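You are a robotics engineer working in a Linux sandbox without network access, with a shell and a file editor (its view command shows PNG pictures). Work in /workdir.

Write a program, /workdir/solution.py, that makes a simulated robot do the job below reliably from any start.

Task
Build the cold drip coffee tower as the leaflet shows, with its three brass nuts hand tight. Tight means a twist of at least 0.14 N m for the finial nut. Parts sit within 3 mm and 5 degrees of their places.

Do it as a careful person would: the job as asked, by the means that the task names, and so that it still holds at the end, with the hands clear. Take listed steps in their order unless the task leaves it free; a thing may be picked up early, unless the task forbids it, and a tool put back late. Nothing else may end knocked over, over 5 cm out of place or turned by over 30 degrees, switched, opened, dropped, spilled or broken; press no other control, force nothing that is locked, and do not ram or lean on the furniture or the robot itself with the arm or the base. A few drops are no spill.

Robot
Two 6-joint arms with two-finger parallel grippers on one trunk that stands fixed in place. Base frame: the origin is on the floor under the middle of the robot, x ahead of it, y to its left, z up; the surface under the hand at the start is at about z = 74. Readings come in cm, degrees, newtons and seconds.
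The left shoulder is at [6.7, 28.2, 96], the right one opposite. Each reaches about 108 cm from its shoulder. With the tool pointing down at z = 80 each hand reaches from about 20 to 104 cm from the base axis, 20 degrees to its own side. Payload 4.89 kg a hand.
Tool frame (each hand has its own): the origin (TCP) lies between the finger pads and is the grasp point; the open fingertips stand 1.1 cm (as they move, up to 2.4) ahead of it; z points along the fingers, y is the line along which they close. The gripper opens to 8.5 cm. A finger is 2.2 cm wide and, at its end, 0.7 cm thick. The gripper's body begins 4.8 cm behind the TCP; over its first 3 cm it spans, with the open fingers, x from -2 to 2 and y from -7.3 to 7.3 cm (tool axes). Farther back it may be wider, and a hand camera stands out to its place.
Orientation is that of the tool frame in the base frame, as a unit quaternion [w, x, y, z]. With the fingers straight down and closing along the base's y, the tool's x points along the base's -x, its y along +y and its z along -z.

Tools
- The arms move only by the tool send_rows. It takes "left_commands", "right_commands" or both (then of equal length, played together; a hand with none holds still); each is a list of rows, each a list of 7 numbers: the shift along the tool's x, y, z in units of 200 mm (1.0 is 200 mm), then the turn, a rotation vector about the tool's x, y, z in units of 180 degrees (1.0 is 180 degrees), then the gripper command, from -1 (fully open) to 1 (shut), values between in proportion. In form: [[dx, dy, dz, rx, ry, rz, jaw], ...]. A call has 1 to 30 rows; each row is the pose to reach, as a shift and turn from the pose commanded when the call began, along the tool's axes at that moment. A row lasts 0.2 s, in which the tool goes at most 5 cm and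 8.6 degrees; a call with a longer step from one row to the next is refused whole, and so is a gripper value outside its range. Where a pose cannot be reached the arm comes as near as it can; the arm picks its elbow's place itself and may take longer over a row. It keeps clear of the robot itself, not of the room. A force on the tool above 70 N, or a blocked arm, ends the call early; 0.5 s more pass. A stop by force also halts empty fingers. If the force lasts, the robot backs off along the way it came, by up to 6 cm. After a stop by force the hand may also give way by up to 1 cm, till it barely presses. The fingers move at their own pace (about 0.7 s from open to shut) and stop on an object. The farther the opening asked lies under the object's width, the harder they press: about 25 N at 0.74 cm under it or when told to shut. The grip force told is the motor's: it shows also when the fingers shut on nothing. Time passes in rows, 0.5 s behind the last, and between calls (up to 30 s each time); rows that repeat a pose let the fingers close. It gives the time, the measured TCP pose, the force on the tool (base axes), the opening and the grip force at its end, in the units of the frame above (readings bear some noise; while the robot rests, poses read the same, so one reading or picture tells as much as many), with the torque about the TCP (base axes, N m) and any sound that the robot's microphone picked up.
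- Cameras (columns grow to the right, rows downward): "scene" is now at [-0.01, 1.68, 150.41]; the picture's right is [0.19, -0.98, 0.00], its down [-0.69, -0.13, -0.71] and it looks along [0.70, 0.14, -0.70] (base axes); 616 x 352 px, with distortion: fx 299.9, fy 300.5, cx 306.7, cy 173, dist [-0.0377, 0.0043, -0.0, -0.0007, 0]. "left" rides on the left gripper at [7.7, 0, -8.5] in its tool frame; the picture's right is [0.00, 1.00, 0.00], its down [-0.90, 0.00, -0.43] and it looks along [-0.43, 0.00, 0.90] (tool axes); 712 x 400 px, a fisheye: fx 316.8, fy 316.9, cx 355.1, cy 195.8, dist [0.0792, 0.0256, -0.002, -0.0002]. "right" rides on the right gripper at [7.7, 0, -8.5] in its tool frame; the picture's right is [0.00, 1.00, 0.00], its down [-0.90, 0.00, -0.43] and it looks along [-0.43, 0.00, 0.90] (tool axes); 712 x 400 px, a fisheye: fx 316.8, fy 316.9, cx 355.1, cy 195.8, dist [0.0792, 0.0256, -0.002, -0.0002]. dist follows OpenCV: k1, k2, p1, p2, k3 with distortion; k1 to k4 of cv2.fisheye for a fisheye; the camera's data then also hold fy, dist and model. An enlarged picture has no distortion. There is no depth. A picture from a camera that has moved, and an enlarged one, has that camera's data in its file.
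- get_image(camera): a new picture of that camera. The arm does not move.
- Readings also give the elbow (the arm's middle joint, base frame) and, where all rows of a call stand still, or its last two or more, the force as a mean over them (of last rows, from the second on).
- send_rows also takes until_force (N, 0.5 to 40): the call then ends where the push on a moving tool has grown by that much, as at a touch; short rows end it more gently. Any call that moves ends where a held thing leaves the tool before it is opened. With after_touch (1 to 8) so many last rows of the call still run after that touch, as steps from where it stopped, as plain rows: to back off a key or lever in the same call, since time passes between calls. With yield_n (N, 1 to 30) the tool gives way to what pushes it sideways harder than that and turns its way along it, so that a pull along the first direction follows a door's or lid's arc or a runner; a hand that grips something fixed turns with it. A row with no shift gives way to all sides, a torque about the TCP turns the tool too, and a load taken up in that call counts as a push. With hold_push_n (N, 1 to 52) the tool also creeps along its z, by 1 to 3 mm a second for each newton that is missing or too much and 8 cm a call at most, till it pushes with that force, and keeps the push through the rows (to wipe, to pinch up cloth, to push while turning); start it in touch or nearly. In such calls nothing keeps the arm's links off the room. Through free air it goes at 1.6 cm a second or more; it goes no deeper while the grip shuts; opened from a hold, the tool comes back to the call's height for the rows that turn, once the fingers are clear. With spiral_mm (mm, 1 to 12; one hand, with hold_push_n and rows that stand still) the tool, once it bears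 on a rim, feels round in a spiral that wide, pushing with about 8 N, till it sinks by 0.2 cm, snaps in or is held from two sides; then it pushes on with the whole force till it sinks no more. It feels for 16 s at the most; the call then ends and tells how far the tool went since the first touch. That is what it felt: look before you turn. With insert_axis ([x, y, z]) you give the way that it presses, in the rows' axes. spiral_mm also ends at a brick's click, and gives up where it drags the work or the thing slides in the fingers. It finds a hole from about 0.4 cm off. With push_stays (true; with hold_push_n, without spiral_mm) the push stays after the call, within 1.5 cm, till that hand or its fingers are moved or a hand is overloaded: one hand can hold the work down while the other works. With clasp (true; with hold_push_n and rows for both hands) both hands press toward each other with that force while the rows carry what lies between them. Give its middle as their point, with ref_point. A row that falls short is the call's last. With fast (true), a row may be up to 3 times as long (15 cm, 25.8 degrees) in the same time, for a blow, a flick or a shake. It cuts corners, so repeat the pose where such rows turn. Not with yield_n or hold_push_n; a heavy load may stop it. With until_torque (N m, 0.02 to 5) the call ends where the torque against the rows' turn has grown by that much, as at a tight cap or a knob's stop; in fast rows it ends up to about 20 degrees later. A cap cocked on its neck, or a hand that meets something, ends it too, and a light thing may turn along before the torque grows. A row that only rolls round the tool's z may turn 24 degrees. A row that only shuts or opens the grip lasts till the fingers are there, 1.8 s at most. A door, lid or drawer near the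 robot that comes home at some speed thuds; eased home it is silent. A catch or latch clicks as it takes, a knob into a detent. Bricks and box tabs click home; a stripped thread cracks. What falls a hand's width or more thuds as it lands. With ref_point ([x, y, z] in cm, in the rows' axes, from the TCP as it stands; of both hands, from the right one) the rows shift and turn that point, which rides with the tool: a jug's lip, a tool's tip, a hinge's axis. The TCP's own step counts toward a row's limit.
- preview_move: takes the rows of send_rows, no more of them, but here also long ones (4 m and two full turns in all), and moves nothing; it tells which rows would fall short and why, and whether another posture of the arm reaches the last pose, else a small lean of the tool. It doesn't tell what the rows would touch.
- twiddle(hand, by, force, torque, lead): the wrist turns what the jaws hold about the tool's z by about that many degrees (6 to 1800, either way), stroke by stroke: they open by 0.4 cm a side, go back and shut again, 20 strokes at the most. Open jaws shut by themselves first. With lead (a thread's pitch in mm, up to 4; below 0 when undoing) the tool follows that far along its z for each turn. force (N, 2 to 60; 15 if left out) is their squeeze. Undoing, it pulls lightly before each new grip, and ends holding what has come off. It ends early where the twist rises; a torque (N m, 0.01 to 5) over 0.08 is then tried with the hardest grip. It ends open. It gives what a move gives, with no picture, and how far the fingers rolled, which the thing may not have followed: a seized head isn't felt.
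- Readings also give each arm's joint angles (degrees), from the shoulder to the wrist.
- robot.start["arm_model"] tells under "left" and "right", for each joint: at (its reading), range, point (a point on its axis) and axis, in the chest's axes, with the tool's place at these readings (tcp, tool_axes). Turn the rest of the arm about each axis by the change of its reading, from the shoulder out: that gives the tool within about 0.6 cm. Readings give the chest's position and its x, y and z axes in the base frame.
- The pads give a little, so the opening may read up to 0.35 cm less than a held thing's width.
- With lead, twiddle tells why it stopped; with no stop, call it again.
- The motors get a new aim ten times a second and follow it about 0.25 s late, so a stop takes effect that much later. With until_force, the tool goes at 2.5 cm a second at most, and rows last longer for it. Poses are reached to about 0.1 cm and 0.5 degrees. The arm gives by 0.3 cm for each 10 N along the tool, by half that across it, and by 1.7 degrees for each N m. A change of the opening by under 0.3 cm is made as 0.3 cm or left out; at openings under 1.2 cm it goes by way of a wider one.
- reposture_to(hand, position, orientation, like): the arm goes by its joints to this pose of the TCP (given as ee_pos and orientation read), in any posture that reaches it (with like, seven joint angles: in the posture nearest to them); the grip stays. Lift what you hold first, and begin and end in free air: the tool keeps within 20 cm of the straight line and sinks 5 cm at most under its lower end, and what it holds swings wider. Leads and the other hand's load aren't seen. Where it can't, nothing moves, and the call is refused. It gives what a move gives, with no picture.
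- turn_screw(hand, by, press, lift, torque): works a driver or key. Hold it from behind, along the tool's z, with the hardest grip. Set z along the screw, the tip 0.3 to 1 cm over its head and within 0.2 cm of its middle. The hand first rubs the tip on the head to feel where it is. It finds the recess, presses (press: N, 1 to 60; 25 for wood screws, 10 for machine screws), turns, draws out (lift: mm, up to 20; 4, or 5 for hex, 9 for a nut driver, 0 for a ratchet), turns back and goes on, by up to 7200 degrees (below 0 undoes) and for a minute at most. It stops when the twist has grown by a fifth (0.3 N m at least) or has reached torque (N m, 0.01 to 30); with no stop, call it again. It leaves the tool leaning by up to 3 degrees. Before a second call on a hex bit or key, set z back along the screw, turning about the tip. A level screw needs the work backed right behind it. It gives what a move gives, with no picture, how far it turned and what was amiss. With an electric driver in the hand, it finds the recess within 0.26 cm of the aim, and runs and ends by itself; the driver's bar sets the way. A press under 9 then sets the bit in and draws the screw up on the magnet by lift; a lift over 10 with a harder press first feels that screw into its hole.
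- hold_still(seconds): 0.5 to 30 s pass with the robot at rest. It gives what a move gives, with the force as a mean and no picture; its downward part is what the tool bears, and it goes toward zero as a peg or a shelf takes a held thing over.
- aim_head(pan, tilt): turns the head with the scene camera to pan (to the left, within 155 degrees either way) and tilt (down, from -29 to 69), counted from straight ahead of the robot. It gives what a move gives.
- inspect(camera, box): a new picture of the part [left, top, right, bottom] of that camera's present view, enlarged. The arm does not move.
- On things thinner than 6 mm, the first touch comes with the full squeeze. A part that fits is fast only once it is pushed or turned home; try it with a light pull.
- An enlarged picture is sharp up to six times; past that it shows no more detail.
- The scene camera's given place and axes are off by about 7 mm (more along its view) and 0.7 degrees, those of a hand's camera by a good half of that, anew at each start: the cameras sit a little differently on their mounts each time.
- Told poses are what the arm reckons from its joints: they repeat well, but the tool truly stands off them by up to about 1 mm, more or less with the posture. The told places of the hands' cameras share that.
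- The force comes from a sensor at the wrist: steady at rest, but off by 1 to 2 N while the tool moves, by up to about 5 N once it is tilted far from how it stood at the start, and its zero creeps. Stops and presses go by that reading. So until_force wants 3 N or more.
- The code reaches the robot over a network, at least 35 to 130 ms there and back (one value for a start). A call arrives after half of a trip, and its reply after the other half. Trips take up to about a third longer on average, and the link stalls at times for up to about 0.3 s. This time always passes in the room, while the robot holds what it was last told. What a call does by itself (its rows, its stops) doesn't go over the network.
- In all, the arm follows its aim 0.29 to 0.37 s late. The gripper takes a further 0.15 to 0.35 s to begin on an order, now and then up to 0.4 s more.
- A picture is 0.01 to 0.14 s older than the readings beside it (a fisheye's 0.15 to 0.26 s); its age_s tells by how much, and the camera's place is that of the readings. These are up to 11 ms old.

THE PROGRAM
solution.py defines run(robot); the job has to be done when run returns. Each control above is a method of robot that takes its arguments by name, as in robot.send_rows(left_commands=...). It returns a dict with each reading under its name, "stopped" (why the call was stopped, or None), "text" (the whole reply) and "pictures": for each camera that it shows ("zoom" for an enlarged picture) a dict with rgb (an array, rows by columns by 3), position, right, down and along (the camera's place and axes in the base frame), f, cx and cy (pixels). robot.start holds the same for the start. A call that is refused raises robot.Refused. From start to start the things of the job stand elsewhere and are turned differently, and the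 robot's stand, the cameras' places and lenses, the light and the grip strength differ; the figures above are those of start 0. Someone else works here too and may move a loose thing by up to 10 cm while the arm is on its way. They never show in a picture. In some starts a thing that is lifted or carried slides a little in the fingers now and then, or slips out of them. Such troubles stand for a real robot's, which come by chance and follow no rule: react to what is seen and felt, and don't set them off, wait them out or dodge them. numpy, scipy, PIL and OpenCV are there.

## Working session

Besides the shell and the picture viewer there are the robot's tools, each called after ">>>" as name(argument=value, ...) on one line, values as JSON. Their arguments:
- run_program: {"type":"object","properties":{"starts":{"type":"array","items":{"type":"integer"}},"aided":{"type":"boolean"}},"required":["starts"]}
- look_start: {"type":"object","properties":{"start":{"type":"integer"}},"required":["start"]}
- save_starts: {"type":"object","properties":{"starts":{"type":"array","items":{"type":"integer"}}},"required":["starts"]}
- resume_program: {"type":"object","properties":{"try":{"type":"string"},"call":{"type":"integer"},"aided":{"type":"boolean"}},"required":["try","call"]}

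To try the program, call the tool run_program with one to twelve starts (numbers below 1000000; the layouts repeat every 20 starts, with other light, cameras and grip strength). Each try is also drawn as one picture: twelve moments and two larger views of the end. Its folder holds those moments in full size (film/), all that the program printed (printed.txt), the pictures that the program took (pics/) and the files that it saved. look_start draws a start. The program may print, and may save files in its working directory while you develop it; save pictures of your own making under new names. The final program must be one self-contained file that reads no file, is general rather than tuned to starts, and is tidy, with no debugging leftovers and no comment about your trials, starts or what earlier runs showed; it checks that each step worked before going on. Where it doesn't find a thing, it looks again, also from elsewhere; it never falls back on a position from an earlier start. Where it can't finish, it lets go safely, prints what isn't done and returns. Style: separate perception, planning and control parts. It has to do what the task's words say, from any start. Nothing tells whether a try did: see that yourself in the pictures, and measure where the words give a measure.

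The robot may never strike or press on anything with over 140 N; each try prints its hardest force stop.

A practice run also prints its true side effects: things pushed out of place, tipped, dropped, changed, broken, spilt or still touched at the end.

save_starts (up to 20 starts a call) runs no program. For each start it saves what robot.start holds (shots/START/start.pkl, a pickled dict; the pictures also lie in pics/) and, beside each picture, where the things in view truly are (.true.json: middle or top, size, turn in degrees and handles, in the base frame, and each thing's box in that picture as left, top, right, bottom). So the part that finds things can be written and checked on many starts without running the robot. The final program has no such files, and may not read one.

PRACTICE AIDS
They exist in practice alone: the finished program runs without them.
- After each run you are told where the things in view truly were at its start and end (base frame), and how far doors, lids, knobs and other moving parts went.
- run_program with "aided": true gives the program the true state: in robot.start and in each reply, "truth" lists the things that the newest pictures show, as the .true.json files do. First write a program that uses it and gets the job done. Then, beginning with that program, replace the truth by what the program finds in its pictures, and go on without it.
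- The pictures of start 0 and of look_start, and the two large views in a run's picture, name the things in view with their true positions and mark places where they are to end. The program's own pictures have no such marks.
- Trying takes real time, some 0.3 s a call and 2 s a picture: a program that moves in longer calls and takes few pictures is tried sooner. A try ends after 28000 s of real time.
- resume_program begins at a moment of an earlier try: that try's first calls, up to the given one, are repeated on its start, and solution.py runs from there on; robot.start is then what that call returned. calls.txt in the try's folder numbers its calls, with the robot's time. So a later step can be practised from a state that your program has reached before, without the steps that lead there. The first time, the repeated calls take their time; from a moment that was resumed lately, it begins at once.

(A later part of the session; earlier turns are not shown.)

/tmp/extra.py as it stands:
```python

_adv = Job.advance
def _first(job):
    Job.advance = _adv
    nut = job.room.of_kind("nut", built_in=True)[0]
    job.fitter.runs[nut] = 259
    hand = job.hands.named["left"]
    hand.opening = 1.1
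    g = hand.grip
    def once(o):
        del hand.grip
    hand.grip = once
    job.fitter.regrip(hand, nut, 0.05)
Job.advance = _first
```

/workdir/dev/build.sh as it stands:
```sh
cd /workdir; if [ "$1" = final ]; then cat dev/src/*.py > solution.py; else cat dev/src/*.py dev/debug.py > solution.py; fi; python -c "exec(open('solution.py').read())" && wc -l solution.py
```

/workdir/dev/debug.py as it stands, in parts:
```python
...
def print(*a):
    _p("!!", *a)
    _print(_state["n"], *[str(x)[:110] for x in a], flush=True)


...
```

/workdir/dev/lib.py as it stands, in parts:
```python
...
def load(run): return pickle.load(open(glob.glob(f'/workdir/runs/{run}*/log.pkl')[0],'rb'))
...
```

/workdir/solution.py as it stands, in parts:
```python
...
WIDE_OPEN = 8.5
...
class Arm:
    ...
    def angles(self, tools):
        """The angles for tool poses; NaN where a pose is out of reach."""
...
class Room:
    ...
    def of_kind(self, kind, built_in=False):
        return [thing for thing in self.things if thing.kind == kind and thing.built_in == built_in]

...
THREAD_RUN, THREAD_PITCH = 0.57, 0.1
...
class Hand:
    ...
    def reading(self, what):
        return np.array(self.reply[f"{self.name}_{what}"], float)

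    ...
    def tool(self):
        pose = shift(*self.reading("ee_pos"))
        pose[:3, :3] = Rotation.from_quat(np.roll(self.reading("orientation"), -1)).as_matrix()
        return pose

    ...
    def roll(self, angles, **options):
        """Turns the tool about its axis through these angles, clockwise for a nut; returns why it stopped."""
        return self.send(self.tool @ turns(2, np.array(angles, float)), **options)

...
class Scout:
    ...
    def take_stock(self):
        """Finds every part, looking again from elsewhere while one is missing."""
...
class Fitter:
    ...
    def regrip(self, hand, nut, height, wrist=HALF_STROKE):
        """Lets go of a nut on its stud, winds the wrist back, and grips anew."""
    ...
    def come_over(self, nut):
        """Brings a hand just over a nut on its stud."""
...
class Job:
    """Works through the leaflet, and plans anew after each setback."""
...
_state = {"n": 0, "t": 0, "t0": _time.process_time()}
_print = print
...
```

>>> run_program(starts=[100,101,102,103,107,111,114,116])

```text
start 100: the program ran to its end; ended at 2172 s after 782 calls; force stops 0; side effects: none; picture: runs/055_start100/film.png
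truly, at the start (base frame, cm): tower foot middle [82.9, 18.0, 75.7], turned -90.0 degrees; long column middle [78.9, -16.2, 82.2], turned -84.0 degrees; studded column middle [72.9, -16.8, 81.2], turned -84.0 degrees; long column middle [79.5, -21.3, 82.2], turned -84.0 degrees; studded column middle [73.5, -22.0, 81.2], turned -84.0 degrees; long column middle [80.0, -26.5, 82.2], turned -84.0 degrees; studded column middle [74.1, -27.2, 81.2], turned -84.0 degrees; tower shelf middle [76.3, 39.6, 76.0], turned -36.0 degrees; tower shelf middle [103.2, 22.3, 74.6], turned 10.0 degrees; carafe middle [67.8, 61.6, 78.0], turned -3.0 degrees; carafe funnel middle [84.6, 61.2, 75.0], turned 121.0 degrees; filter holder middle [97.9, 51.0, 75.5], turned -128.0 degrees; filter disc middle [84.5, 3.5, 75.1], turned -53.0 degrees; amber grounds barrel middle [89.1, -27.5, 76.9], turned 75.0 degrees; drip spreader middle [63.5, -21.7, 74.8], turned -142.0 degrees; drip valve middle [72.6, -0.5, 75.7], turned 97.0 degrees
truly, at the end (base frame, cm): tower foot middle [75.9, 12.6, 75.7], turned -98.0 degrees; long column middle [81.2, 11.9, 83.2], turned -6.0 degrees; studded column middle [81.2, 11.9, 95.2], turned -5.0 degrees; long column middle [72.6, 18.5, 83.2], turned -6.0 degrees; studded column middle [72.7, 18.5, 95.2], turned -6.0 degrees; long column middle [71.1, 7.8, 83.2], turned 85.0 degrees; studded column middle [71.1, 7.8, 95.2], turned 89.0 degrees; tower shelf middle [76.5, 12.5, 88.4], turned -98.0 degrees; tower shelf middle [76.5, 12.5, 99.6], turned -98.0 degrees; carafe middle [75.0, 12.7, 80.0], turned -40.0 degrees; carafe funnel middle [75.0, 12.7, 84.1], turned 93.0 degrees; filter holder middle [75.0, 12.8, 89.0], turned -156.0 degrees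; filter disc middle [75.0, 12.8, 90.5], turned -61.0 degrees; amber grounds barrel middle [75.0, 12.7, 92.7], turned 107.0 degrees; drip spreader middle [75.0, 12.7, 95.7], turned -110.0 degrees; drip valve middle [75.0, 12.7, 100.5], turned 119.0 degrees
221 Setback: the filter holder slipped out of the fingers
361 Setback: the fingers didn't get hold of the shelf
644 A studded column stands 4 degrees out of square.
681 A studded column stands 4 degrees out of square.
707 A studded column stands 8 degrees out of square.
733 A studded column stands 7 degrees out of square.
782 The tower stands, with its three nuts tight.

start 101: the program ran to its end; ended at 1903 s after 699 calls; force stops 0; side effects: none; picture: runs/055_start101/film.png
truly, at the start (base frame, cm): tower foot middle [80.5, 7.9, 75.7], turned 6.0 degrees; long column middle [88.1, -27.9, 82.2], turned -74.0 degrees; studded column middle [82.4, -29.6, 81.2], turned -74.0 degrees; long column middle [89.6, -32.9, 82.2], turned -74.0 degrees; studded column middle [83.8, -34.6, 81.2], turned -74.0 degrees; long column middle [91.1, -37.8, 82.2], turned -74.0 degrees; studded column middle [85.3, -39.5, 81.2], turned -74.0 degrees; tower shelf middle [73.8, 28.0, 76.0], turned 86.0 degrees; tower shelf middle [93.2, 26.2, 76.0], turned -93.0 degrees; carafe middle [86.4, 52.5, 78.0], turned 9.0 degrees; carafe funnel middle [76.9, 47.5, 75.0], turned -25.0 degrees; filter holder middle [88.7, 40.2, 75.5], turned 80.0 degrees; filter disc middle [65.8, 9.0, 75.1], turned -90.0 degrees; amber grounds barrel middle [86.7, -14.7, 76.9], turned 121.0 degrees; drip spreader middle [68.7, -38.1, 74.8], turned -71.0 degrees; drip valve middle [69.1, -10.5, 75.7], turned -46.0 degrees
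truly, at the end (base frame, cm): tower foot middle [71.7, 2.2, 75.7], turned 0.0 degrees; long column middle [71.7, 7.5, 83.2], turned 0.0 degrees; studded column middle [71.7, 7.5, 95.2], turned 2.0 degrees; long column middle [66.3, -1.8, 83.2], turned -1.0 degrees; studded column middle [77.0, -1.9, 95.2], turned -1.0 degrees; long column middle [77.1, -1.9, 83.2], turned -1.0 degrees; studded column middle [66.3, -1.8, 95.2], turned -1.0 degrees; tower shelf middle [71.7, 2.8, 88.4], turned 0.0 degrees; tower shelf middle [71.7, 2.8, 99.6], turned 0.0 degrees; carafe middle [71.7, 1.2, 80.0], turned -32.0 degrees; carafe funnel middle [71.8, 1.2, 84.1], turned -66.0 degrees; filter holder middle [71.7, 1.3, 89.0], turned 49.0 degrees; filter disc middle [71.6, 1.3, 90.5], turned -90.0 degrees; amber grounds barrel middle [71.6, 1.3, 92.7], turned 130.0 degrees; drip spreader middle [71.6, 1.3, 95.7], turned -46.0 degrees; drip valve middle [71.7, 1.3, 100.5], turned -67.0 degrees
196 Setback: the shelf slipped out of the fingers
232 Setback: the fingers didn't get hold of the filter holder
298 Setback: the spreader slipped out of the fingers
699 The tower stands, with its three nuts tight.

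start 102: the program ran to its end; ended at 1700 s after 631 calls; force stops 0; side effects: none; picture: runs/055_start102/film.png
truly, at the start (base frame, cm): tower foot middle [80.5, 8.4, 75.7], turned -80.0 degrees; long column middle [90.4, -26.6, 82.2], turned -59.0 degrees; studded column middle [85.3, -29.8, 81.2], turned -59.0 degrees; long column middle [93.1, -31.1, 82.2], turned -59.0 degrees; studded column middle [88.0, -34.2, 81.2], turned -59.0 degrees; long column middle [95.8, -35.5, 82.2], turned -59.0 degrees; studded column middle [90.7, -38.6, 81.2], turned -59.0 degrees; tower shelf middle [75.2, 29.6, 76.0], turned -91.0 degrees; tower shelf middle [92.3, 28.6, 76.0], turned -109.0 degrees; carafe middle [98.1, 43.3, 78.0], turned -86.0 degrees; carafe funnel middle [83.9, 48.1, 75.0], turned 169.0 degrees; filter holder middle [66.1, 47.8, 75.5], turned -121.0 degrees; filter disc middle [74.0, -10.8, 75.1], turned -87.0 degrees; amber grounds barrel middle [86.8, -6.9, 76.9], turned -107.0 degrees; drip spreader middle [63.7, -13.8, 74.8], turned -24.0 degrees; drip valve middle [66.3, -5.0, 75.7], turned -44.0 degrees
truly, at the end (base frame, cm): tower foot middle [73.7, 6.1, 75.7], turned -104.0 degrees; long column middle [68.3, 1.9, 83.2], turned 77.0 degrees; studded column middle [78.8, 4.8, 95.2], turned -101.0 degrees; long column middle [71.0, 12.3, 83.2], turned 76.0 degrees; studded column middle [71.0, 12.4, 95.2], turned 76.0 degrees; long column middle [78.8, 4.8, 83.2], turned -103.0 degrees; studded column middle [68.3, 1.9, 95.2], turned 77.0 degrees; tower shelf middle [74.2, 6.0, 88.4], turned -104.0 degrees; tower shelf middle [74.2, 5.9, 99.6], turned -104.0 degrees; carafe middle [72.8, 6.3, 80.0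], turned -125.0 degrees; carafe funnel middle [72.8, 6.3, 84.1], turned 155.0 degrees; filter holder middle [72.7, 6.3, 89.0], turned -155.0 degrees; filter disc middle [72.7, 6.4, 90.5], turned -71.0 degrees; amber grounds barrel middle [72.8, 6.3, 92.7], turned -91.0 degrees; drip spreader middle [72.7, 6.3, 95.7], turned 2.0 degrees; drip valve middle [72.7, 6.3, 100.5], turned -29.0 degrees
600 Setback: the lid slipped out of the fingers
631 The tower stands, with its three nuts tight.

start 103: the program ran to its end; ended at 1791 s after 680 calls; force stops 0; side effects: none; picture: runs/055_start103/film.png
truly, at the start (base frame, cm): tower foot middle [82.5, 0.0, 75.7], turned -78.0 degrees; long column middle [79.7, -21.5, 82.2], turned -87.0 degrees; studded column middle [73.7, -21.8, 81.2], turned -87.0 degrees; long column middle [80.0, -26.7, 82.2], turned -87.0 degrees; studded column middle [74.0, -27.0, 81.2], turned -87.0 degrees; long column middle [80.3, -31.9, 82.2], turned -87.0 degrees; studded column middle [74.3, -32.2, 81.2], turned -87.0 degrees; tower shelf middle [69.6, 24.9, 76.0], turned -92.0 degrees; tower shelf middle [96.0, 28.4, 75.9], turned 97.0 degrees; carafe middle [86.7, 48.2, 78.0], turned 21.0 degrees; carafe funnel middle [75.2, 41.2, 75.0], turned -117.0 degrees; filter holder middle [65.5, 44.2, 75.5], turned 96.0 degrees; filter disc middle [64.2, 8.9, 75.1], turned -95.0 degrees; amber grounds barrel middle [78.8, -49.5, 76.9], turned 171.0 degrees; drip spreader middle [64.6, -30.0, 74.8], turned -113.0 degrees; drip valve middle [67.7, -13.1, 75.7], turned -156.0 degrees
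truly, at the end (base frame, cm): tower foot middle [73.8, 0.5, 75.7], turned -50.0 degrees; long column middle [67.2, 2.0, 83.2], turned -140.0 degrees; studded column middle [77.8, 3.9, 95.2], turned -49.0 degrees; long column middle [74.1, -6.2, 83.3], turned -50.0 degrees; studded column middle [67.2, 2.0, 95.2], turned -50.0 degrees; long column middle [77.8, 3.9, 83.2], turned 41.0 degrees; studded column middle [74.1, -6.2, 95.2], turned -49.0 degrees; tower shelf middle [74.3, 0.9, 88.4], turned -50.0 degrees; tower shelf middle [74.3, 1.0, 99.6], turned -50.0 degrees; carafe middle [73.1, -0.1, 80.0], turned -9.0 degrees; carafe funnel middle [73.1, -0.1, 84.1], turned -147.0 degrees; filter holder middle [73.0, 0.0, 89.0], turned 67.0 degrees; filter disc middle [73.0, -0.1, 90.5], turned -105.0 degrees; amber grounds barrel middle [73.0, 0.0, 92.7], turned -149.0 degrees; drip spreader middle [73.0, 0.1, 95.7], turned -93.0 degrees; drip valve middle [73.1, 0.0, 100.5], turned -126.0 degrees
608 A studded column stands 4 degrees out of square.
680 The tower stands, with its three nuts tight.

start 107: the program ran to its end; ended at 1842 s after 682 calls; force stops 0; side effects: none; picture: runs/055_start107/film.png
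truly, at the start (base frame, cm): tower foot middle [83.5, 16.5, 75.7], turned -89.0 degrees; long column middle [82.5, -13.1, 82.2], turned -82.0 degrees; studded column middle [76.6, -13.9, 81.2], turned -82.0 degrees; long column middle [83.2, -18.3, 82.2], turned -82.0 degrees; studded column middle [77.3, -19.1, 81.2], turned -82.0 degrees; long column middle [83.9, -23.4, 82.2], turned -82.0 degrees; studded column middle [78.0, -24.2, 81.2], turned -82.0 degrees; tower shelf middle [72.4, 43.4, 76.0], turned -85.0 degrees; tower shelf middle [93.5, 39.5, 76.0], turned 72.0 degrees; carafe middle [99.6, 58.5, 78.0], turned 7.0 degrees; carafe funnel middle [86.5, 54.1, 75.0], turned 77.0 degrees; filter holder middle [67.6, 57.0, 75.5], turned -79.0 degrees; filter disc middle [69.0, -17.3, 75.1], turned -14.0 degrees; amber grounds barrel middle [70.0, -1.3, 76.9], turned 55.0 degrees; drip spreader middle [93.0, -23.9, 74.8], turned -21.0 degrees; drip valve middle [100.6, 3.2, 75.7], turned 35.0 degrees
truly, at the end (base frame, cm): tower foot middle [74.0, 11.1, 75.7], turned -98.0 degrees; long column middle [79.2, 10.4, 83.2], turned -99.0 degrees; studded column middle [70.6, 17.0, 95.2], turned -97.0 degrees; long column middle [70.6, 17.0, 83.2], turned 83.0 degrees; studded column middle [79.2, 10.4, 95.2], turned -99.0 degrees; long column middle [69.2, 6.3, 83.2], turned 81.0 degrees; studded column middle [69.2, 6.3, 95.2], turned 81.0 degrees; tower shelf middle [74.5, 11.1, 88.4], turned -98.0 degrees; tower shelf middle [74.6, 11.1, 99.6], turned -98.0 degrees; carafe middle [73.0, 11.2, 80.0], turned -21.0 degrees; carafe funnel middle [73.0, 11.2, 84.1], turned 58.0 degrees; filter holder middle [73.0, 11.3, 89.0], turned -117.0 degrees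; filter disc middle [73.0, 11.2, 90.5], turned 19.0 degrees; amber grounds barrel middle [73.0, 11.3, 92.7], turned -12.0 degrees; drip spreader middle [73.0, 11.2, 95.7], turned 2.0 degrees; drip valve middle [73.1, 11.2, 100.5], turned -142.0 degrees
78 Setback: the fingers didn't get hold of the foot
682 The tower stands, with its three nuts tight.

start 111: the program ran to its end; ended at 1738 s after 634 calls; force stops 0; side effects: none; picture: runs/055_start111/film.png
truly, at the start (base frame, cm): tower foot middle [77.2, 13.3, 75.7], turned 157.0 degrees; long column middle [84.5, -17.7, 82.2], turned -76.0 degrees; studded column middle [78.7, -19.1, 81.2], turned -76.0 degrees; long column middle [85.8, -22.7, 82.2], turned -76.0 degrees; studded column middle [79.9, -24.2, 81.2], turned -76.0 degrees; long column middle [87.0, -27.8, 82.2], turned -76.0 degrees; studded column middle [81.1, -29.2, 81.2], turned -76.0 degrees; tower shelf middle [73.3, 33.5, 76.0], turned 14.0 degrees; tower shelf middle [94.7, 33.0, 76.0], turned -86.0 degrees; carafe middle [85.8, 52.5, 78.0], turned 169.0 degrees; carafe funnel middle [64.3, 48.2, 75.0], turned -87.0 degrees; filter holder middle [73.0, 49.2, 75.5], turned -147.0 degrees; filter disc middle [92.6, 9.0, 75.1], turned 0.0 degrees; amber grounds barrel middle [99.7, -19.1, 76.9], turned 36.0 degrees; drip spreader middle [66.7, -25.7, 74.8], turned 161.0 degrees; drip valve middle [64.0, -8.3, 75.7], turned -129.0 degrees
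truly, at the end (base frame, cm): tower foot middle [74.8, 10.1, 75.7], turned 153.0 degrees; long column middle [81.4, 11.3, 83.2], turned -29.0 degrees; studded column middle [81.4, 11.3, 95.2], turned -119.0 degrees; long column middle [71.8, 16.1, 83.2], turned -27.0 degrees; studded column middle [71.8, 16.1, 95.2], turned 64.0 degrees; long column middle [72.4, 5.4, 83.2], turned 62.0 degrees; studded column middle [72.4, 5.4, 95.2], turned 61.0 degrees; tower shelf middle [74.5, 9.5, 99.6], turned 153.0 degrees; tower shelf middle [74.5, 9.5, 88.4], turned 153.0 degrees; carafe middle [75.2, 10.9, 80.0], turned 129.0 degrees; carafe funnel middle [75.3, 11.0, 84.1], turned -113.0 degrees; filter holder middle [75.2, 11.0, 89.0], turned -165.0 degrees; filter disc middle [75.2, 11.0, 90.5], turned 23.0 degrees; amber grounds barrel middle [75.2, 11.0, 92.7], turned 59.0 degrees; drip spreader middle [75.1, 11.0, 95.7], turned 174.0 degrees; drip valve middle [75.1, 10.8, 100.5], turned -107.0 degrees
634 The tower stands, with its three nuts tight.

start 114: the program ran to its end; ended at 1904 s after 681 calls; force stops 0; side effects: none; picture: runs/055_start114/film.png
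truly, at the start (base frame, cm): tower foot middle [78.4, 20.0, 75.7], turned -91.0 degrees; long column middle [81.3, -9.4, 82.2], turned -72.0 degrees; studded column middle [75.6, -11.3, 81.2], turned -72.0 degrees; long column middle [82.9, -14.4, 82.2], turned -72.0 degrees; studded column middle [77.2, -16.3, 81.2], turned -72.0 degrees; long column middle [84.5, -19.3, 82.2], turned -72.0 degrees; studded column middle [78.8, -21.2, 81.2], turned -72.0 degrees; tower shelf middle [70.0, 37.0, 76.0], turned -90.0 degrees; tower shelf middle [87.8, 38.0, 76.0], turned -88.0 degrees; carafe middle [77.6, 53.8, 78.0], turned -94.0 degrees; carafe funnel middle [65.3, 51.8, 75.0], turned 117.0 degrees; filter holder middle [92.7, 53.2, 75.5], turned 127.0 degrees; filter disc middle [94.5, -17.9, 75.1], turned -9.0 degrees; amber grounds barrel middle [65.8, 5.9, 76.9], turned -40.0 degrees; drip spreader middle [90.4, -30.5, 74.8], turned 153.0 degrees; drip valve middle [95.9, 15.2, 75.7], turned -68.0 degrees
truly, at the end (base frame, cm): tower foot middle [72.3, 16.4, 75.7], turned -103.0 degrees; long column middle [77.5, 15.2, 83.2], turned -13.0 degrees; studded column middle [77.5, 15.2, 95.2], turned -10.0 degrees; long column middle [69.5, 22.6, 83.2], turned -13.0 degrees; studded column middle [69.6, 22.6, 95.2], turned -12.0 degrees; long column middle [67.1, 12.1, 83.2], turned 75.0 degrees; studded column middle [67.1, 12.1, 95.2], turned 75.0 degrees; tower shelf middle [72.9, 16.3, 88.4], turned -103.0 degrees; tower shelf middle [72.9, 16.3, 99.6], turned -103.0 degrees; carafe middle [71.4, 16.6, 80.0], turned -126.0 degrees; carafe funnel middle [71.4, 16.6, 84.1], turned 85.0 degrees; filter holder middle [71.4, 16.7, 89.0], turned 94.0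 degrees; filter disc middle [71.5, 16.6, 90.5], turned 18.0 degrees; amber grounds barrel middle [71.4, 16.7, 92.7], turned -32.0 degrees; drip spreader middle [71.4, 16.7, 95.7], turned -170.0 degrees; drip valve middle [71.4, 16.6, 100.5], turned -41.0 degrees
603 A studded column stands 4 degrees out of square.
681 The tower stands, with its three nuts tight.

start 116: the program ran to its end; ended at 1720 s after 639 calls; force stops 0; side effects: none; picture: runs/055_start116/film.png
truly, at the start (base frame, cm): tower foot middle [78.2, 14.4, 75.7], turned -96.0 degrees; long column middle [85.3, -17.7, 82.2], turned -86.0 degrees; studded column middle [79.3, -18.1, 81.2], turned -86.0 degrees; long column middle [85.7, -22.9, 82.2], turned -86.0 degrees; studded column middle [79.7, -23.3, 81.2], turned -86.0 degrees; long column middle [86.0, -28.1, 82.2], turned -86.0 degrees; studded column middle [80.0, -28.5, 81.2], turned -86.0 degrees; tower shelf middle [70.0, 36.8, 76.0], turned 180.0 degrees; tower shelf middle [93.6, 34.3, 76.0], turned -81.0 degrees; carafe middle [87.6, 60.1, 78.0], turned -109.0 degrees; carafe funnel middle [91.1, 48.3, 75.0], turned -57.0 degrees; filter holder middle [74.2, 58.4, 75.5], turned 137.0 degrees; filter disc middle [64.5, 8.0, 75.1], turned -96.0 degrees; amber grounds barrel middle [68.9, -32.9, 76.9], turned 76.0 degrees; drip spreader middle [76.2, -9.1, 74.8], turned 158.0 degrees; drip valve middle [100.8, -16.5, 75.7], turned 87.0 degrees
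truly, at the end (base frame, cm): tower foot middle [75.1, 11.4, 75.7], turned -97.0 degrees; long column middle [71.7, 17.3, 83.2], turned -98.0 degrees; studded column middle [71.7, 17.3, 95.2], turned -97.0 degrees; long column middle [80.3, 10.7, 83.2], turned -96.0 degrees; studded column middle [80.3, 10.7, 95.2], turned -94.0 degrees; long column middle [70.3, 6.6, 83.2], turned 83.0 degrees; studded column middle [70.3, 6.6, 95.2], turned 86.0 degrees; tower shelf middle [75.7, 11.3, 99.6], turned -97.0 degrees; tower shelf middle [75.7, 11.3, 88.4], turned -97.0 degrees; carafe middle [74.1, 11.5, 80.0], turned -143.0 degrees; carafe funnel middle [74.1, 11.5, 84.1], turned -84.0 degrees; filter holder middle [74.1, 11.5, 89.0], turned 110.0 degrees; filter disc middle [74.1, 11.5, 90.5], turned -93.0 degrees; amber grounds barrel middle [74.1, 11.6, 92.7], turned 109.0 degrees; drip spreader middle [74.2, 11.5, 95.7], turned -170.0 degrees; drip valve middle [74.1, 11.5, 100.5], turned 120.0 degrees
639 The tower stands, with its three nuts tight.
```

```bash
cd /workdir; awk '/TIGHTEN/{f=1} f' runs/055_start100/debug.txt | grep -v "grip\|feel#\|TEXT" | cut -c1-200 | head -150
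```

```text
[408 t=1072] TIGHTEN [ 72.45  18.54 100.77]
   see#411 nut* at [ 72.48  18.48 100.77] moved [ 0.02 -0.06  0.  ] rot [ 0.  0. -0.] score 0.98
   stroke#418 258 False at [ 72.49  18.45 103.08] F [0.  0.2 9.8] T [ 0.13 -0.15  0.02]
   stroke#424 516 False at [ 72.49  18.49 102.98] F [0.2 0.4 9.7] T [ 0.04 -0.09  0.01]
   stroke#430 774 False at [ 72.49  18.42 103.2 ] F [-0.7  0.6 10. ] T [ 0.03 -0.17  0.  ]
   stroke#436 1032 False at [ 72.56  18.48 103.13] F [-1.1  0.4  9.8] T [ 0.04 -0.13  0.01]
   stroke#442 1289 False at [ 72.48  18.46 103.09] F [-1.  -0.2 10.9] T [ 0.   -0.07  0.02]
   stroke#448 1547 False at [ 72.5   18.48 102.96] F [-0.1  0.4  8.7] T [ 0.02 -0.06  0.04]
   stroke#454 1805 False at [ 72.54  18.49 102.99] F [-1.3  0.5 11.4] T [ 0.04 -0.12  0.01]
   stroke#460 2063 False at [ 72.51  18.49 102.95] F [0.3 0.3 9.6] T [ 0.06 -0.12  0.02]
   STOP 466 send_rows stopped in row 23 (left hand): the torque grew by the amount asked; the commanded pose is now the measured one
   stroke#466 2173 True at [ 72.46  18.53 103.03] F [0.1 0.2 0.4] T [ 0.04 -0.07 -0.09]
   STOP 471 twiddle the twist at the wrist rose to the torque asked for
   twist#471 True at [ 72.65  18.51 102.96] tilt 0.1 w 3.39
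   see#477 studded column* at [72.55 18.56 89.  ] moved [ 0.08 -0.04  0.  ] rot [-0.    0.    2.83] score 0.82
   skew 3.2
[477 t=1274 cpu=64] FIT nut left pitch 15 from [64.3  6.4 74. ] to [ 81.    11.91 100.77]
   see#479 nut at [64.27  6.31 74.  ] moved [-0.03 -0.09  0.  ] rot [-0. -0.  0.] score 0.98
   carry#484 t=1296.3 [ 64.   7. 108.] [ 81.  12. 108.]
   held#485 nut slip [-0.    0.02  0.01 -0.   -0.4   0.  ] score 0.67
   see#485 shelf* at [74.88 12.73 99.  ] moved [ 0.08 -0.04  0.  ] rot [-0.    0.    0.22] score 0.87
   proud -0.03 side [0.03 0.01]
   see#492 nut* at [ 81.06  11.94 100.77] moved [-0.02  0.04  0.  ] rot [-0. -0.  0.] score 0.93
[492 t=1310] TIGHTEN [ 81.06  11.94 100.77]
   see#495 nut* at [ 81.08  11.87 100.77] moved [ 0.03 -0.07  0.  ] rot [0. 0. 0.] score 0.93
   stroke#502 258 False at [ 81.12  11.86 103.26] F [0.3 0.8 8.2] T [ 0.02 -0.16  0.05]
   stroke#508 516 False at [ 81.09  11.83 103.11] F [ 0.6  0.2 10.2] T [ 0.1  -0.13  0.02]
   stroke#514 774 False at [ 81.16  11.83 103.08] F [-0.7  0.3  9. ] T [ 0.08 -0.2   0.02]
   stroke#520 1032 False at [ 81.14  11.87 103.1 ] F [0.  0.1 8.6] T [ 0.09 -0.05  0.02]
   stroke#526 1289 False at [ 81.12  11.89 103.06] F [-0.2 -1.   9.5] T [ 0.06 -0.11  0.02]
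   stroke#532 1547 False at [ 81.12  11.84 103.16] F [-0.2  0.4  8.3] T [ 0.03 -0.15  0.03]
   stroke#538 1805 False at [ 81.12  11.85 103.05] F [-0.2  0.2  8.7] T [ 0.05 -0.1   0.01]
   stroke#544 2063 False at [ 81.07  11.86 103.05] F [ 0.2 -0.4  8.8] T [-0.08 -0.05  0.03]
   STOP 550 send_rows stopped in row 24 (left hand): the torque grew by the amount asked; the commanded pose is now the measured one
   stroke#550 2179 True at [ 81.13  11.88 103.02] F [-0.1  0.6  0.7] T [ 0.05 -0.13 -0.08]
   STOP 555 twiddle the twist at the wrist rose to the torque asked for
   twist#555 True at [ 81.17  11.88 102.92] tilt 0.2 w 3.28
   see#560 studded column* at [81.04 11.98 89.  ] moved [ 0.05  0.06 -0.  ] rot [-0.    0.    2.73] score 0.73
   skew 3.4
[560 t=1510 cpu=66] FIT nut left pitch 15 from [66.46 26.82 73.98] to [ 71.07   7.78 100.77]
   see#562 nut at [66.38 26.81 73.98] moved [-0.08 -0.01  0.  ] rot [-0. -0.  0.] score 0.97
   carry#567 t=1532.8 [67. 25. 80.] [ 67.  25. 108.] [ 71.   8. 108.]
   held#568 nut slip [-0.13 -0.02 -0.04 -0.   -0.14  0.  ] score 0.66
   see#568 shelf* at [74.9  12.79 99.  ] moved [ 0.02  0.06 -0.  ] rot [-0.   0.  -0.3] score 0.90
   proud 0.01 side [0.02 0.  ]
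   see#575 nut* at [ 71.11   7.9  100.77] moved [0.05 0.04 0.  ] rot [-0. -0. -0.] score 0.94
[575 t=1546] TIGHTEN [ 71.11   7.9  100.77]
   see#578 nut* at [ 71.1    7.83 100.77] moved [-0.   -0.07  0.  ] rot [ 0.  0. -0.] score 0.92
   stroke#585 258 False at [ 71.15   7.81 103.09] F [-0.9  1.1 10.4] T [ 0.   -0.09  0.03]
   stroke#591 516 False at [ 71.11   7.8  103.17] F [-0.8  0.9  9.1] T [ 0.08 -0.01  0.04]
   stroke#597 774 False at [ 71.12   7.83 102.87] F [-1.6  0.1  9.5] T [0.07 0.   0.04]
   stroke#603 1032 False at [ 71.09   7.82 103.02] F [-0.4  0.1  9.4] T [ 0.05 -0.04  0.04]
   stroke#609 1290 False at [ 71.13   7.8  103.08] F [-1.7  0.   8.9] T [-0.06 -0.04  0.04]
   stroke#615 1548 False at [ 71.15   7.81 103.02] F [-0.7  0.9  8.9] T [ 0.04 -0.07  0.04]
   stroke#621 1806 False at [ 71.13   7.81 103.08] F [-1.3 -0.8  9.2] T [-0.01 -0.06  0.04]
   stroke#627 2064 False at [ 71.12   7.84 102.95] F [-0.4 -0.9  9.3] T [-0.01 -0.02  0.04]
   STOP 633 send_rows stopped in row 27 (left hand): the torque grew by the amount asked; the commanded pose is now the measured one
   stroke#633 2200 True at [ 71.16   7.82 102.88] F [ 0.1 -0.2  0.6] T [-0.04  0.   -0.07]
   STOP 638 twiddle the twist at the wrist rose to the torque asked for
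   twist#638 True at [ 71.14   7.75 103.  ] tilt 0.3 w 3.39
   see#644 studded column* at [71.06  7.92 89.  ] moved [-0.05  0.1  -0.  ] rot [-0.   -0.    5.24] score 0.80
   skew 4.0
!! A studded column stands 4 degrees out of square.
   see#647 nut* at [ 71.02   7.81 100.2 ] moved [-0.08 -0.03  0.  ] rot [ 0. -0. -0.] score 0.92
   slackened F [ 0.7 -0.3  2.3] T [-0.01 -0.18 -0.01]
   STOP 659 send_rows stopped in row 21 (left hand): the torque grew by the amount asked; the commanded pose is now the measured one
   stroke#659 2172 True at [ 71.06   7.82 103.14] F [ 0.1  0.3 -0.2] T [-0.08 -0.1  -0.05]
   twist#664 False at [ 71.     7.92 102.96] tilt 0.3 w 3.39
   STOP 670 send_rows stopped in row 9 (left hand): the torque grew by the amount asked; the commanded pose is now the measured one
   stroke#670 2232 True at [ 71.06   7.76 102.92] F [ 0.4 -0.1 -0.3] T [ 0.07 -0.07 -0.08]
   STOP 675 twiddle the twist at the wrist rose to the torque asked for
   twist#675 True at [ 71.06   7.75 102.98] tilt 0.2 w 3.28
   see#681 studded column* at [71.07  7.92 89.  ] moved [-0.05  0.1  -0.  ] rot [-0.    0.    5.36] score 0.76
   skew 4.1
!! A studded column stands 4 degrees out of square.
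   see#684 nut* at [ 71.02   7.82 100.2 ] moved [-0.    0.01  0.  ] rot [ 0. -0.  0.] score 0.88
   slackened F [ 0.4 -1.2  2. ] T [-0.07 -0.07  0.  ]
   STOP 696 send_rows stopped in row 20 (left hand): the torque grew by the amount asked; the commanded pose is now the measured one
   stroke#696 2206 True at [ 71.07   7.79 103.13] F [0.8 0.5 0.3] T [-0.04 -0.06 -0.06]
   STOP 701 twiddle the twist at the wrist rose to the torque asked for
   twist#701 True at [ 71.02   7.82 102.93] tilt 0.3 w 3.39
   see#707 studded column* at [71.18  7.77 89.  ] moved [ 0.07 -0.05 -0.  ] rot [-0.    0.    9.33] score 0.68
   skew 8.1
!! A studded column stands 8 degrees out of square.
   see#710 nut* at [ 71.05   7.79 100.2 ] moved [ 0.03 -0.03  0.  ] rot [ 0. -0. -0.] score 0.89
   slackened F [0.4 0.1 2.6] T [-0.04 -0.09 -0.01]
   STOP 722 send_rows stopped in row 21 (left hand): the torque grew by the amount asked; the commanded pose is now the measured one
   stroke#722 2180 True at [ 71.05   7.76 103.13] F [0.5 0.3 0.6] T [-0.02 -0.05 -0.08]
   STOP 727 twiddle the twist at the wrist rose to the torque asked for
   twist#727 True at [ 71.07   7.78 102.97] tilt 0.3 w 3.39
   see#733 studded column* at [71.09  7.91 89.  ] moved [-0.03  0.09  0.  ] rot [-0.    0.    8.11] score 0.76
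   skew 6.9
!! A studded column stands 7 degrees out of square.
[733 t=2047 cpu=73] FIT valve right pitch 15 from [72.54 -0.36 74.  ] to [74.9  12.79 98.8 ]
   see#735 valve at [72.65 -0.47 74.  ] moved [ 0.11 -0.11  0.  ] rot [-0.  0.  0.] score 0.82
   carry#740 t=2069.3 [ 72.  -1. 108.] [ 75.  13. 108.]
   held#741 valve slip [-0.06 -0.06 -0.03  0.01  0.17 -0.01] score 0.67
   see#741 shelf* at [75.01 12.7  99.  ] moved [ 0.11 -0.09 -0.  ] rot [ 0.    0.   -0.19] score 0.84
   proud -0.02 side [ 0.   -0.02]
   see#748 valve* at [74.96 12.67 98.8 ] moved [-0.05 -0.03  0.  ] rot [-0.  0.  0.] score 0.78
[748 t=2084 cpu=74] FIT water glass right pitch 30 from [86.04 -6.2  74.  ] to [ 75.01  12.7  100.6 ]
   see#750 water glass at [86.18 -6.35 74.  ] moved [ 0.14 -0.15 -0.  ] rot [-0.  0. -0.] score 0.58
   carry#755 t=2104.4 [ 86.  -7. 114.] [ 75.  12. 114.]
   held#756 water glass slip [ 0.07 -0.04  0.03  0.01  0.03 -0.02] score 0.49
   see#756 shelf* at [74.96 12.71 99.  ] moved [-0.05  0.01 -0.  ] rot [ 0.    0.   -0.05] score 0.92
   proud -0.02 side [ 0.08 -0.  ]
   see#763 water glass* at [ 74.9   12.66 100.6 ] moved [-0.06 -0.05 -0.  ] rot [-0.  0. -0.] score 0.53
[763 t=2119 cpu=75] FIT lid left pitch 15 from [62.66 -6.36 74.  ] to [ 74.96  12.71 108.8 ]
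   see#767 lid at [62.59 -6.53 74.  ] moved [-0.07 -0.17  0.  ] rot [-0. -0. -0.] score 0.94
   carry#773 t=2152.4 [62. -6. 81.] [68. -3. 81.] [ 68.  -3. 118.] [ 75.  13. 118.]
   held#774 lid slip [-0.01  0.   -0.02  0.01  0.07 -0.01] score 0.90
   see#774 shelf* at [74.9  12.75 99.  ] moved [-0.07  0.04 -0.  ] rot [-0.    0.    0.08] score 0.86
   proud -0.01 side [0.02 0.01]
   see#781 lid* at [ 74.88  12.77 108.8 ] moved [-0.02  0.02  0.  ] rot [-0. -0.  0.] score 0.96
!! The tower stands, with its three nuts tight.
```

```bash
cd /workdir; for r in runs/05[4-5]*; do echo "$r $(grep -h 'skew \|TIGHTEN' $r/debug.txt | sed -e 's/.*TIGHTEN.*/|/' -e 's/ *skew//' | tr '\n' ' ') $(grep -h 'mount' $r/debug.txt | sed 's/.*score//' | tr '\n' ' ') $(grep -c 'out of reach' $r/debug.txt)"; done; grep -n "studded\|SOCKET\|COLUMN" dev/src/10_models.py dev/src/58_steps.py | head -30
```

```text
runs/054_start92 |  1.8 |  -2.6 |  0.9   0.61  0.61    STOP 407 send_rows stopped in row 20 (left hand): the torque grew by the amount asked; the commanded pose is now the measured one    STOP 492 send_rows stopped in row 21 (left hand): the torque grew by the amount asked; the commanded pose is now the measured one    STOP 577 send_rows stopped in row 20 (left hand): the torque grew by the amount asked; the commanded pose is now the measured one  0
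runs/054_start93 |  1.6 |  1.7 |  -0.9   0.56  0.61    STOP 458 send_rows stopped in row 20 (left hand): the torque grew by the amount asked; the commanded pose is now the measured one    STOP 543 send_rows stopped in row 21 (left hand): the torque grew by the amount asked; the commanded pose is now the measured one    STOP 627 send_rows stopped in row 20 (left hand): the torque grew by the amount asked; the commanded pose is now the measured one  0
runs/054_start94 |  1.3 |  1.8 |  0.7   0.67  0.45    STOP 934 send_rows stopped in row 22 (left hand): the torque grew by the amount asked; the commanded pose is now the measured one    STOP 1019 send_rows stopped in row 25 (left hand): the torque grew by the amount asked; the commanded pose is now the measured one    STOP 1113 send_rows stopped in row 7 (left hand): the torque grew by the amount asked; the commanded pose is now the measured one  11
runs/054_start95 |  0.8 |  -2.0 |  -0.5   0.66  0.61    STOP 446 send_rows stopped in row 23 (left hand): the torque grew by the amount asked; the commanded pose is now the measured one    STOP 532 send_rows stopped in row 23 (left hand): the torque grew by the amount asked; the commanded pose is now the measured one    STOP 616 send_rows stopped in row 24 (left hand): the torque grew by the amount asked; the commanded pose is now the measured one  0
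runs/054_start96 |  1.4 |  -2.9 |  -1.6   0.67  0.65    STOP 390 send_rows stopped in row 25 (left hand): the torque grew by the amount asked; the commanded pose is now the measured one    STOP 473 send_rows stopped in row 22 (left hand): the torque grew by the amount asked; the commanded pose is now the measured one    STOP 559 send_rows stopped in row 23 (left hand): the torque grew by the amount asked; the commanded pose is now the measured one  0
runs/054_start97 |  0.3 |  -0.3 |  -3.9  5.6  3.1   0.59  0.65    STOP 401 send_rows stopped in row 23 (right hand): the torque grew by the amount asked; the commanded pose is now the measured one    STOP 486 send_rows stopped in row 24 (left hand): the torque grew by the amount asked; the commanded pose is now the measured one    STOP 606 send_rows stopped in row 25 (left hand): the torque grew by the amount asked; the commanded pose is now the measured one    STOP 632 send_rows stopped in row 21 (left hand): the torque grew by the amount asked; the commanded pose is now the measured one    STOP 658 send_rows stopped in row 20 (left hand): the torque grew by the amount asked; the commanded pose is now the measured one  0
runs/054_start98 |  1.9 |  1.2 |  -0.0   0.65  0.65    STOP 411 send_rows stopped in row 24 (left hand): the torque grew by the amount asked; the commanded pose is now the measured one    STOP 495 send_rows stopped in row 23 (right hand): the torque grew by the amount asked; the commanded pose is now the measured one    STOP 581 send_rows stopped in row 23 (right hand): the torque grew by the amount asked; the commanded pose is now the measured one  0
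runs/054_start99 |  1.3 |  -1.0 |  -1.1   0.62  0.68    STOP 444 send_rows stopped in row 21 (left hand): the torque grew by the amount asked; the commanded pose is now the measured one    STOP 544 send_rows stopped in row 22 (right hand): the torque grew by the amount asked; the commanded pose is now the measured one    STOP 628 send_rows stopped in row 22 (left hand): the torque grew by the amount asked; the commanded pose is now the measured one  0
runs/055_start100 |  3.2 |  3.4 |  4.0  4.1  8.1  6.9   0.59  0.65    STOP 466 send_rows stopped in row 23 (left hand): the torque grew by the amount asked; the commanded pose is now the measured one    STOP 550 send_rows stopped in row 24 (left hand): the torque grew by the amount asked; the commanded pose is now the measured one    STOP 633 send_rows stopped in row 27 (left hand): the torque grew by the amount asked; the commanded pose is now the measured one    STOP 659 send_rows stopped in row 21 (left hand): the torque grew by the amount asked; the commanded pose is now the measured one    STOP 670 send_rows stopped in row 9 (left hand): the torque grew by the amount asked; the commanded pose is now the measured one    STOP 696 send_rows stopped in row 20 (left hand): the torque grew by the amount asked; the commanded pose is now the measured one    STOP 722 send_rows stopped in row 21 (left hand): the torque grew by the amount asked; the commanded pose is now the measured one  0
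runs/055_start101 |  2.4 |  -0.7 |  -0.7   0.66  0.63    STOP 469 send_rows stopped in row 19 (left hand): the torque grew by the amount asked; the commanded pose is now the measured one    STOP 554 send_rows stopped in row 20 (right hand): the torque grew by the amount asked; the commanded pose is now the measured one    STOP 639 send_rows stopped in row 21 (right hand): the torque grew by the amount asked; the commanded pose is now the measured one  0
runs/055_start102 |  1.8 |  3.1 |  1.2   0.64  0.65    STOP 380 send_rows stopped in row 21 (left hand): the torque grew by the amount asked; the commanded pose is now the measured one    STOP 465 send_rows stopped in row 20 (left hand): the torque grew by the amount asked; the commanded pose is now the measured one    STOP 551 send_rows stopped in row 21 (left hand): the torque grew by the amount asked; the commanded pose is now the measured one  0
runs/055_start103 |  1.3 |  -0.8 |  -4.2  -0.1   0.65  0.62    STOP 395 send_rows stopped in row 24 (left hand): the torque grew by the amount asked; the commanded pose is now the measured one    STOP 496 send_rows stopped in row 24 (left hand): the torque grew by the amount asked; the commanded pose is now the measured one    STOP 598 send_rows stopped in row 25 (right hand): the torque grew by the amount asked; the commanded pose is now the measured one    STOP 622 send_rows stopped in row 22 (right hand): the torque grew by the amount asked; the commanded pose is now the measured one  0
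runs/055_start107 |  0.6 |  -1.2 |  -1.4   0.67  0.63    STOP 435 send_rows stopped in row 21 (left hand): the torque grew by the amount asked; the commanded pose is now the measured one    STOP 519 send_rows stopped in row 20 (left hand): the torque grew by the amount asked; the commanded pose is now the measured one    STOP 604 send_rows stopped in row 21 (left hand): the torque grew by the amount asked; the commanded pose is now the measured one  0
runs/055_start111 |  0.6 |  -2.0 |  -2.2   0.66  0.67    STOP 404 send_rows stopped in row 21 (left hand): the torque grew by the amount asked; the commanded pose is now the measured one    STOP 488 send_rows stopped in row 21 (left hand): the torque grew by the amount asked; the commanded pose is now the measured one    STOP 573 send_rows stopped in row 22 (left hand): the torque grew by the amount asked; the commanded pose is now the measured one  0
runs/055_start114 |  1.3 |  -3.6 |  4.1  2.7   0.65  0.65    STOP 421 send_rows stopped in row 26 (left hand): the torque grew by the amount asked; the commanded pose is now the measured one    STOP 506 send_rows stopped in row 28 (left hand): the torque grew by the amount asked; the commanded pose is now the measured one    STOP 592 send_rows stopped in row 23 (left hand): the torque grew by the amount asked; the commanded pose is now the measured one    STOP 618 send_rows stopped in row 23 (left hand): the torque grew by the amount asked; the commanded pose is now the measured one  0
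runs/055_start116 |  -0.1 |  3.8 |  3.4   0.60  0.67    STOP 385 send_rows stopped in row 21 (left hand): the torque grew by the amount asked; the commanded pose is now the measured one    STOP 468 send_rows stopped in row 21 (left hand): the torque grew by the amount asked; the commanded pose is now the measured one    STOP 562 send_rows stopped in row 20 (left hand): the torque grew by the amount asked; the commanded pose is now the measured one  0
dev/src/10_models.py:114:RACK_SEATS = [("long column" if y > 0 else "studded column", shift(x, y, 1.0))
dev/src/10_models.py:137:    "studded column": (slab(2, 2, 0, 10, WALNUT) + tenon(10, 11.2, BRASS)
dev/src/58_steps.py:27:    *[Stage("studded column", "shelf", post @ shift(z=1.2), 1.5) for post in POSTS],
dev/src/58_steps.py:84:    return min(room.of_kind("studded column", built_in=True), key=lambda column: apart(column.pose, nut.pose))
```

```bash
cd /workdir; cat dev/mkresume.py; cat dev/x_trace.py; python - <<'E'
import json
t=json.load(open('/workdir/shots/0/pics/000_scene.true.json'))['things']
print([x for x in t if 'studded' in x['name']][0])
E
sed -n 130,142p dev/src/10_models.py; grep -n "THREAD_RUN\|THREAD_PITCH" dev/src/10_models.py dev/src/00_head.py dev/src/5*.py | head
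```

```text
"""usage: mkresume.py RUN START N [extra.py]: builds solution.py that resumes from the saved state at call N"""
import sys,pickle,base64,subprocess
run,start,n=map(int,sys.argv[1:4])
log=pickle.load(open(f'/workdir/runs/{run:03d}_start{start}/log.pkl','rb'))
e=[e for e in log if e['what']=='state' and e['n']==n]
if not e: print([e['n'] for e in log if e['what']=='state']); sys.exit()
st=pickle.load(open('/workdir/shots/0/start.pkl','rb'))
keep={k:st[k] for k in ('arm_model','chest axes','chest position')}
keep['pictures']={h:{k:v for k,v in st['pictures'][h].items() if k!='rgb'} for h in ('left','right')}
subprocess.run(['bash','/workdir/dev/build.sh'])
with open('/workdir/solution.py','a') as f:
    f.write('\n_RESUME = %r\n'%base64.b64encode(pickle.dumps((n,keep,e[0]['blob']))))
    for x in sys.argv[4:]: f.write(open(x).read())

def _yaws(hand, tag):
    r = hand.robot.get_image(camera="scene")
    th = r.get("truth") or []
    foot = _state["b"].room.foot
    out = []
    for t in th:
        if "column" in t["name"] and np.hypot(*(np.array(t["centre"][:2]) - hand.tool[:2, 3])) < 3:
            out.append(f"{t['name'][:4]} {(t['yaw'] - yaw_of(foot.pose) + 45) % 90 - 45:.1f}")
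    _print(_state["n"], tag, out, f"z {hand.tool[2, 3]:.2f}", flush=True)
_wrap(Hand, "twist", lambda r, h, *a: _yaws(h, "twist"))
_wrap(Fitter, "slacken", lambda r, f, h, *a: _yaws(h, "slack"))
_wrap(Scout, "skew_of", lambda r, s, c: _print("seen", round(r, 1)))
def _collect(job):
    global MOST_SKEW
    MOST_SKEW = 0
    job.scout.take_stock()
    f = job.fitter
    inner = Fitter.run_down
    for nut in sorted(job.room.of_kind("nut", built_in=True), key=lambda n: -n.pose[0, 3])[:2]:
        nut.pose, nut.tight, f.runs[nut] = shift(z=THREAD_RUN) @ nut.pose, False, 2210
        def first(*a): f.run_down = lambda *a: inner(f, *a)
        f.run_down = first
        f.tighten(nut)
Job.build = _collect
Job.leave = lambda s: None
{'name': 'studded column', 'centre': [72.9, -16.8, 81.2], 'size': [2.0, 2.0, 12.4], 'yaw': -84.0, 'tilt': 0, 'foot_top_z': [75.0, 87.4], 'box': [393, 162, 408, 192]}
    return shape + circle(2.07, 1.2) + total(rectangle(-0.59, -0.59, 0.59, 0.59, 1.2).at(post) for post in POSTS)


SHAPES = {
    "foot": foot_shape(),
    "shelf": shelf_shape(),
    "long column": slab(2, 2, 0, 11.8, WALNUT) + tenon(11.8, 14.5, WALNUT),
    "studded column": (slab(2, 2, 0, 10, WALNUT) + tenon(10, 11.2, BRASS)
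                       + lathe([(0.3, 11.2), (0.3, 12.3), (0.22, 12.4), (0, 12.4)], BRASS)),
    "carafe": (lathe([(0, 0), (3.8, 0.05), (3.8, 3), (2.38, 5.95)], GLASS)
               + lathe([(2.38, 7.3), (2.38, 7.95), (2.05, 7.95), (2.05, 7.3)], GLASS)
               + lathe([(2.38, 5.95), (2.6, 5.95), (2.6, 7.3), (2.38, 7.3), (2.38, 5.95)], BEECH)),
    "funnel": lathe([(0, 0), (1.85, 0), (1.97, 0.12), (1.97, 0.9), (2.7, 0.9), (2.7, 2), (2.4, 2),
dev/src/58_steps.py:17:THREAD_RUN, THREAD_PITCH = 0.57, 0.1
dev/src/58_steps.py:29:    *[Stage("nut", "shelf", post @ shift(z=1.2 + THREAD_RUN), 1.2 - THREAD_RUN) for post in POSTS],
```

```bash
cd /workdir; cat > dev/x_follow.py <<'E'

def _yaw(hand):
    r = hand.robot.get_image(camera="scene")
    out = [(t['yaw'] + 98 + 45) % 90 - 45 for t in r.get("truth") or []
           if "studded" in t["name"] and np.hypot(*(np.array(t["centre"][:2]) - hand.tool[:2, 3])) < 3]
    return int(out[0]) if out else None
def _steps(hand, tag, steps, **k):
    arm, out = _state["b"].room.arms[hand.name], []
    first = arm.angles(hand.tool)[5]
    for s in steps:
        n = max(1, math.ceil(abs(s) / 7))
        stop = hand.roll([*np.linspace(0, s, n + 1)[1:], s], **k)
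        out.append(f"{first - arm.angles(hand.tool)[5]:.0f}:{_yaw(hand)}{'!' * bool(stop)}({hand.reading('ft_torque')[2]:.2f},{hand.reading('contact_force')[2]:.0f})")
        if stop: break
    _print(tag, " ".join(out), flush=True)
def _collect(job):
    job.scout.take_stock()
    f = job.fitter
    for h in job.hands: h.opening = WIDE_OPEN
    nut = [n for n in job.room.of_kind("nut", built_in=True) if not n.tight][0]
    f.runs[nut] = 2210
    hand = f.come_over(nut)
    f.regrip(hand, nut, 0.15 - THREAD_RUN, wrist=0)
    _print("gripped", _yaw(hand))
    _steps(hand, "back", [-3] * 4 + [-10, -20, -80])
    f.regrip(hand, nut, 0.05)
    _print("regripped", _yaw(hand))
    _steps(hand, "fwd", [4] * 4 + [14, 28])
    _steps(hand, "back", [-3] * 4)
    _steps(hand, "fwd to seat", [14] * 10, until_torque=0.05)
    _steps(hand, "back", [-3] * 5)
    _steps(hand, "fwd", [3] * 6, until_torque=0.05)
Job.build = _collect
Job.leave = lambda s: None
E
python dev/mkresume.py 55 100 575 dev/x_follow.py; tail -3 solution.py | cut -c1-100
```

```text
2780 solution.py
    _steps(hand, "fwd", [3] * 6, until_torque=0.05)
Job.build = _collect
Job.leave = lambda s: None
```

>>> resume_program(try="055_start100", call=644, aided=true)

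```text
start 100: the program ran to its end; ended at 1832 s after 78 calls; force stops 0; side effects: cd nut2 is still touched; picture: runs/056_start100/film.png
truly, at the start (base frame, cm): tower foot middle [82.9, 18.0, 75.7], turned -90.0 degrees; long column middle [78.9, -16.2, 82.2], turned -84.0 degrees; studded column middle [72.9, -16.8, 81.2], turned -84.0 degrees; long column middle [79.5, -21.3, 82.2], turned -84.0 degrees; studded column middle [73.5, -22.0, 81.2], turned -84.0 degrees; long column middle [80.0, -26.5, 82.2], turned -84.0 degrees; studded column middle [74.1, -27.2, 81.2], turned -84.0 degrees; tower shelf middle [76.3, 39.6, 76.0], turned -36.0 degrees; tower shelf middle [103.2, 22.3, 74.6], turned 10.0 degrees; carafe middle [67.8, 61.6, 78.0], turned -3.0 degrees; carafe funnel middle [84.6, 61.2, 75.0], turned 121.0 degrees; filter holder middle [97.9, 51.0, 75.5], turned -128.0 degrees; filter disc middle [84.5, 3.5, 75.1], turned -53.0 degrees; amber grounds barrel middle [89.1, -27.5, 76.9], turned 75.0 degrees; drip spreader middle [63.5, -21.7, 74.8], turned -142.0 degrees; drip valve middle [72.6, -0.5, 75.7], turned 97.0 degrees
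truly, at the end (base frame, cm): tower foot middle [75.9, 12.6, 75.7], turned -98.0 degrees; long column middle [81.2, 11.9, 83.2], turned -6.0 degrees; studded column middle [81.2, 11.9, 95.2], turned -5.0 degrees; long column middle [72.6, 18.5, 83.2], turned -7.0 degrees; studded column middle [72.6, 18.5, 95.2], turned -6.0 degrees; long column middle [71.1, 7.8, 83.2], turned 85.0 degrees; studded column middle [71.1, 7.8, 95.2], turned 86.0 degrees; tower shelf middle [76.5, 12.6, 88.4], turned -98.0 degrees; tower shelf middle [76.5, 12.5, 99.6], turned -98.0 degrees; carafe middle [75.0, 12.7, 80.0], turned -40.0 degrees; carafe funnel middle [75.0, 12.7, 84.1], turned 93.0 degrees; filter holder middle [75.0, 12.8, 89.0], turned -156.0 degrees; filter disc middle [75.0, 12.8, 90.5], turned -61.0 degrees; amber grounds barrel middle [75.0, 12.7, 92.7], turned 107.0 degrees; drip spreader middle [74.9, 12.7, 95.7], turned -109.0 degrees; drip valve middle [72.6, -0.5, 75.7], turned 97.0 degrees
gripped 4
back -3:4(-0.07,0) -6:4(-0.03,0) -9:4(-0.01,0) -12:4(-0.05,0) -21:5(-0.13,0) -42:4(0.01,-0) -122:7(-0.02,3)
regripped 7
fwd 4:7(0.03,-0) 8:6(0.01,0) 12:6(0.01,-0) 16:5(0.02,-0) 30:3(0.02,0) 58:3(0.04,0)
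back -3:3(-0.01,0) -6:4(0.00,0) -9:4(0.00,-0) -12:5(0.02,-0)
fwd to seat 14:4(0.03,-0) 28:4(0.05,0) 42:4(0.05,0) 56:4(0.05,-0) 58:5!(-0.09,-0)
back -3:5(-0.05,-0) -6:5(-0.03,0) -9:4(-0.02,-0) -12:4(-0.01,0) -15:4(0.00,0)
fwd 3:4(0.06,0) 6:4(0.05,-0) 9:4(0.07,-0) 12:4(0.06,-0) 15:4!(0.05,0)
653 Not done: nut, valve, water glass, lid
```

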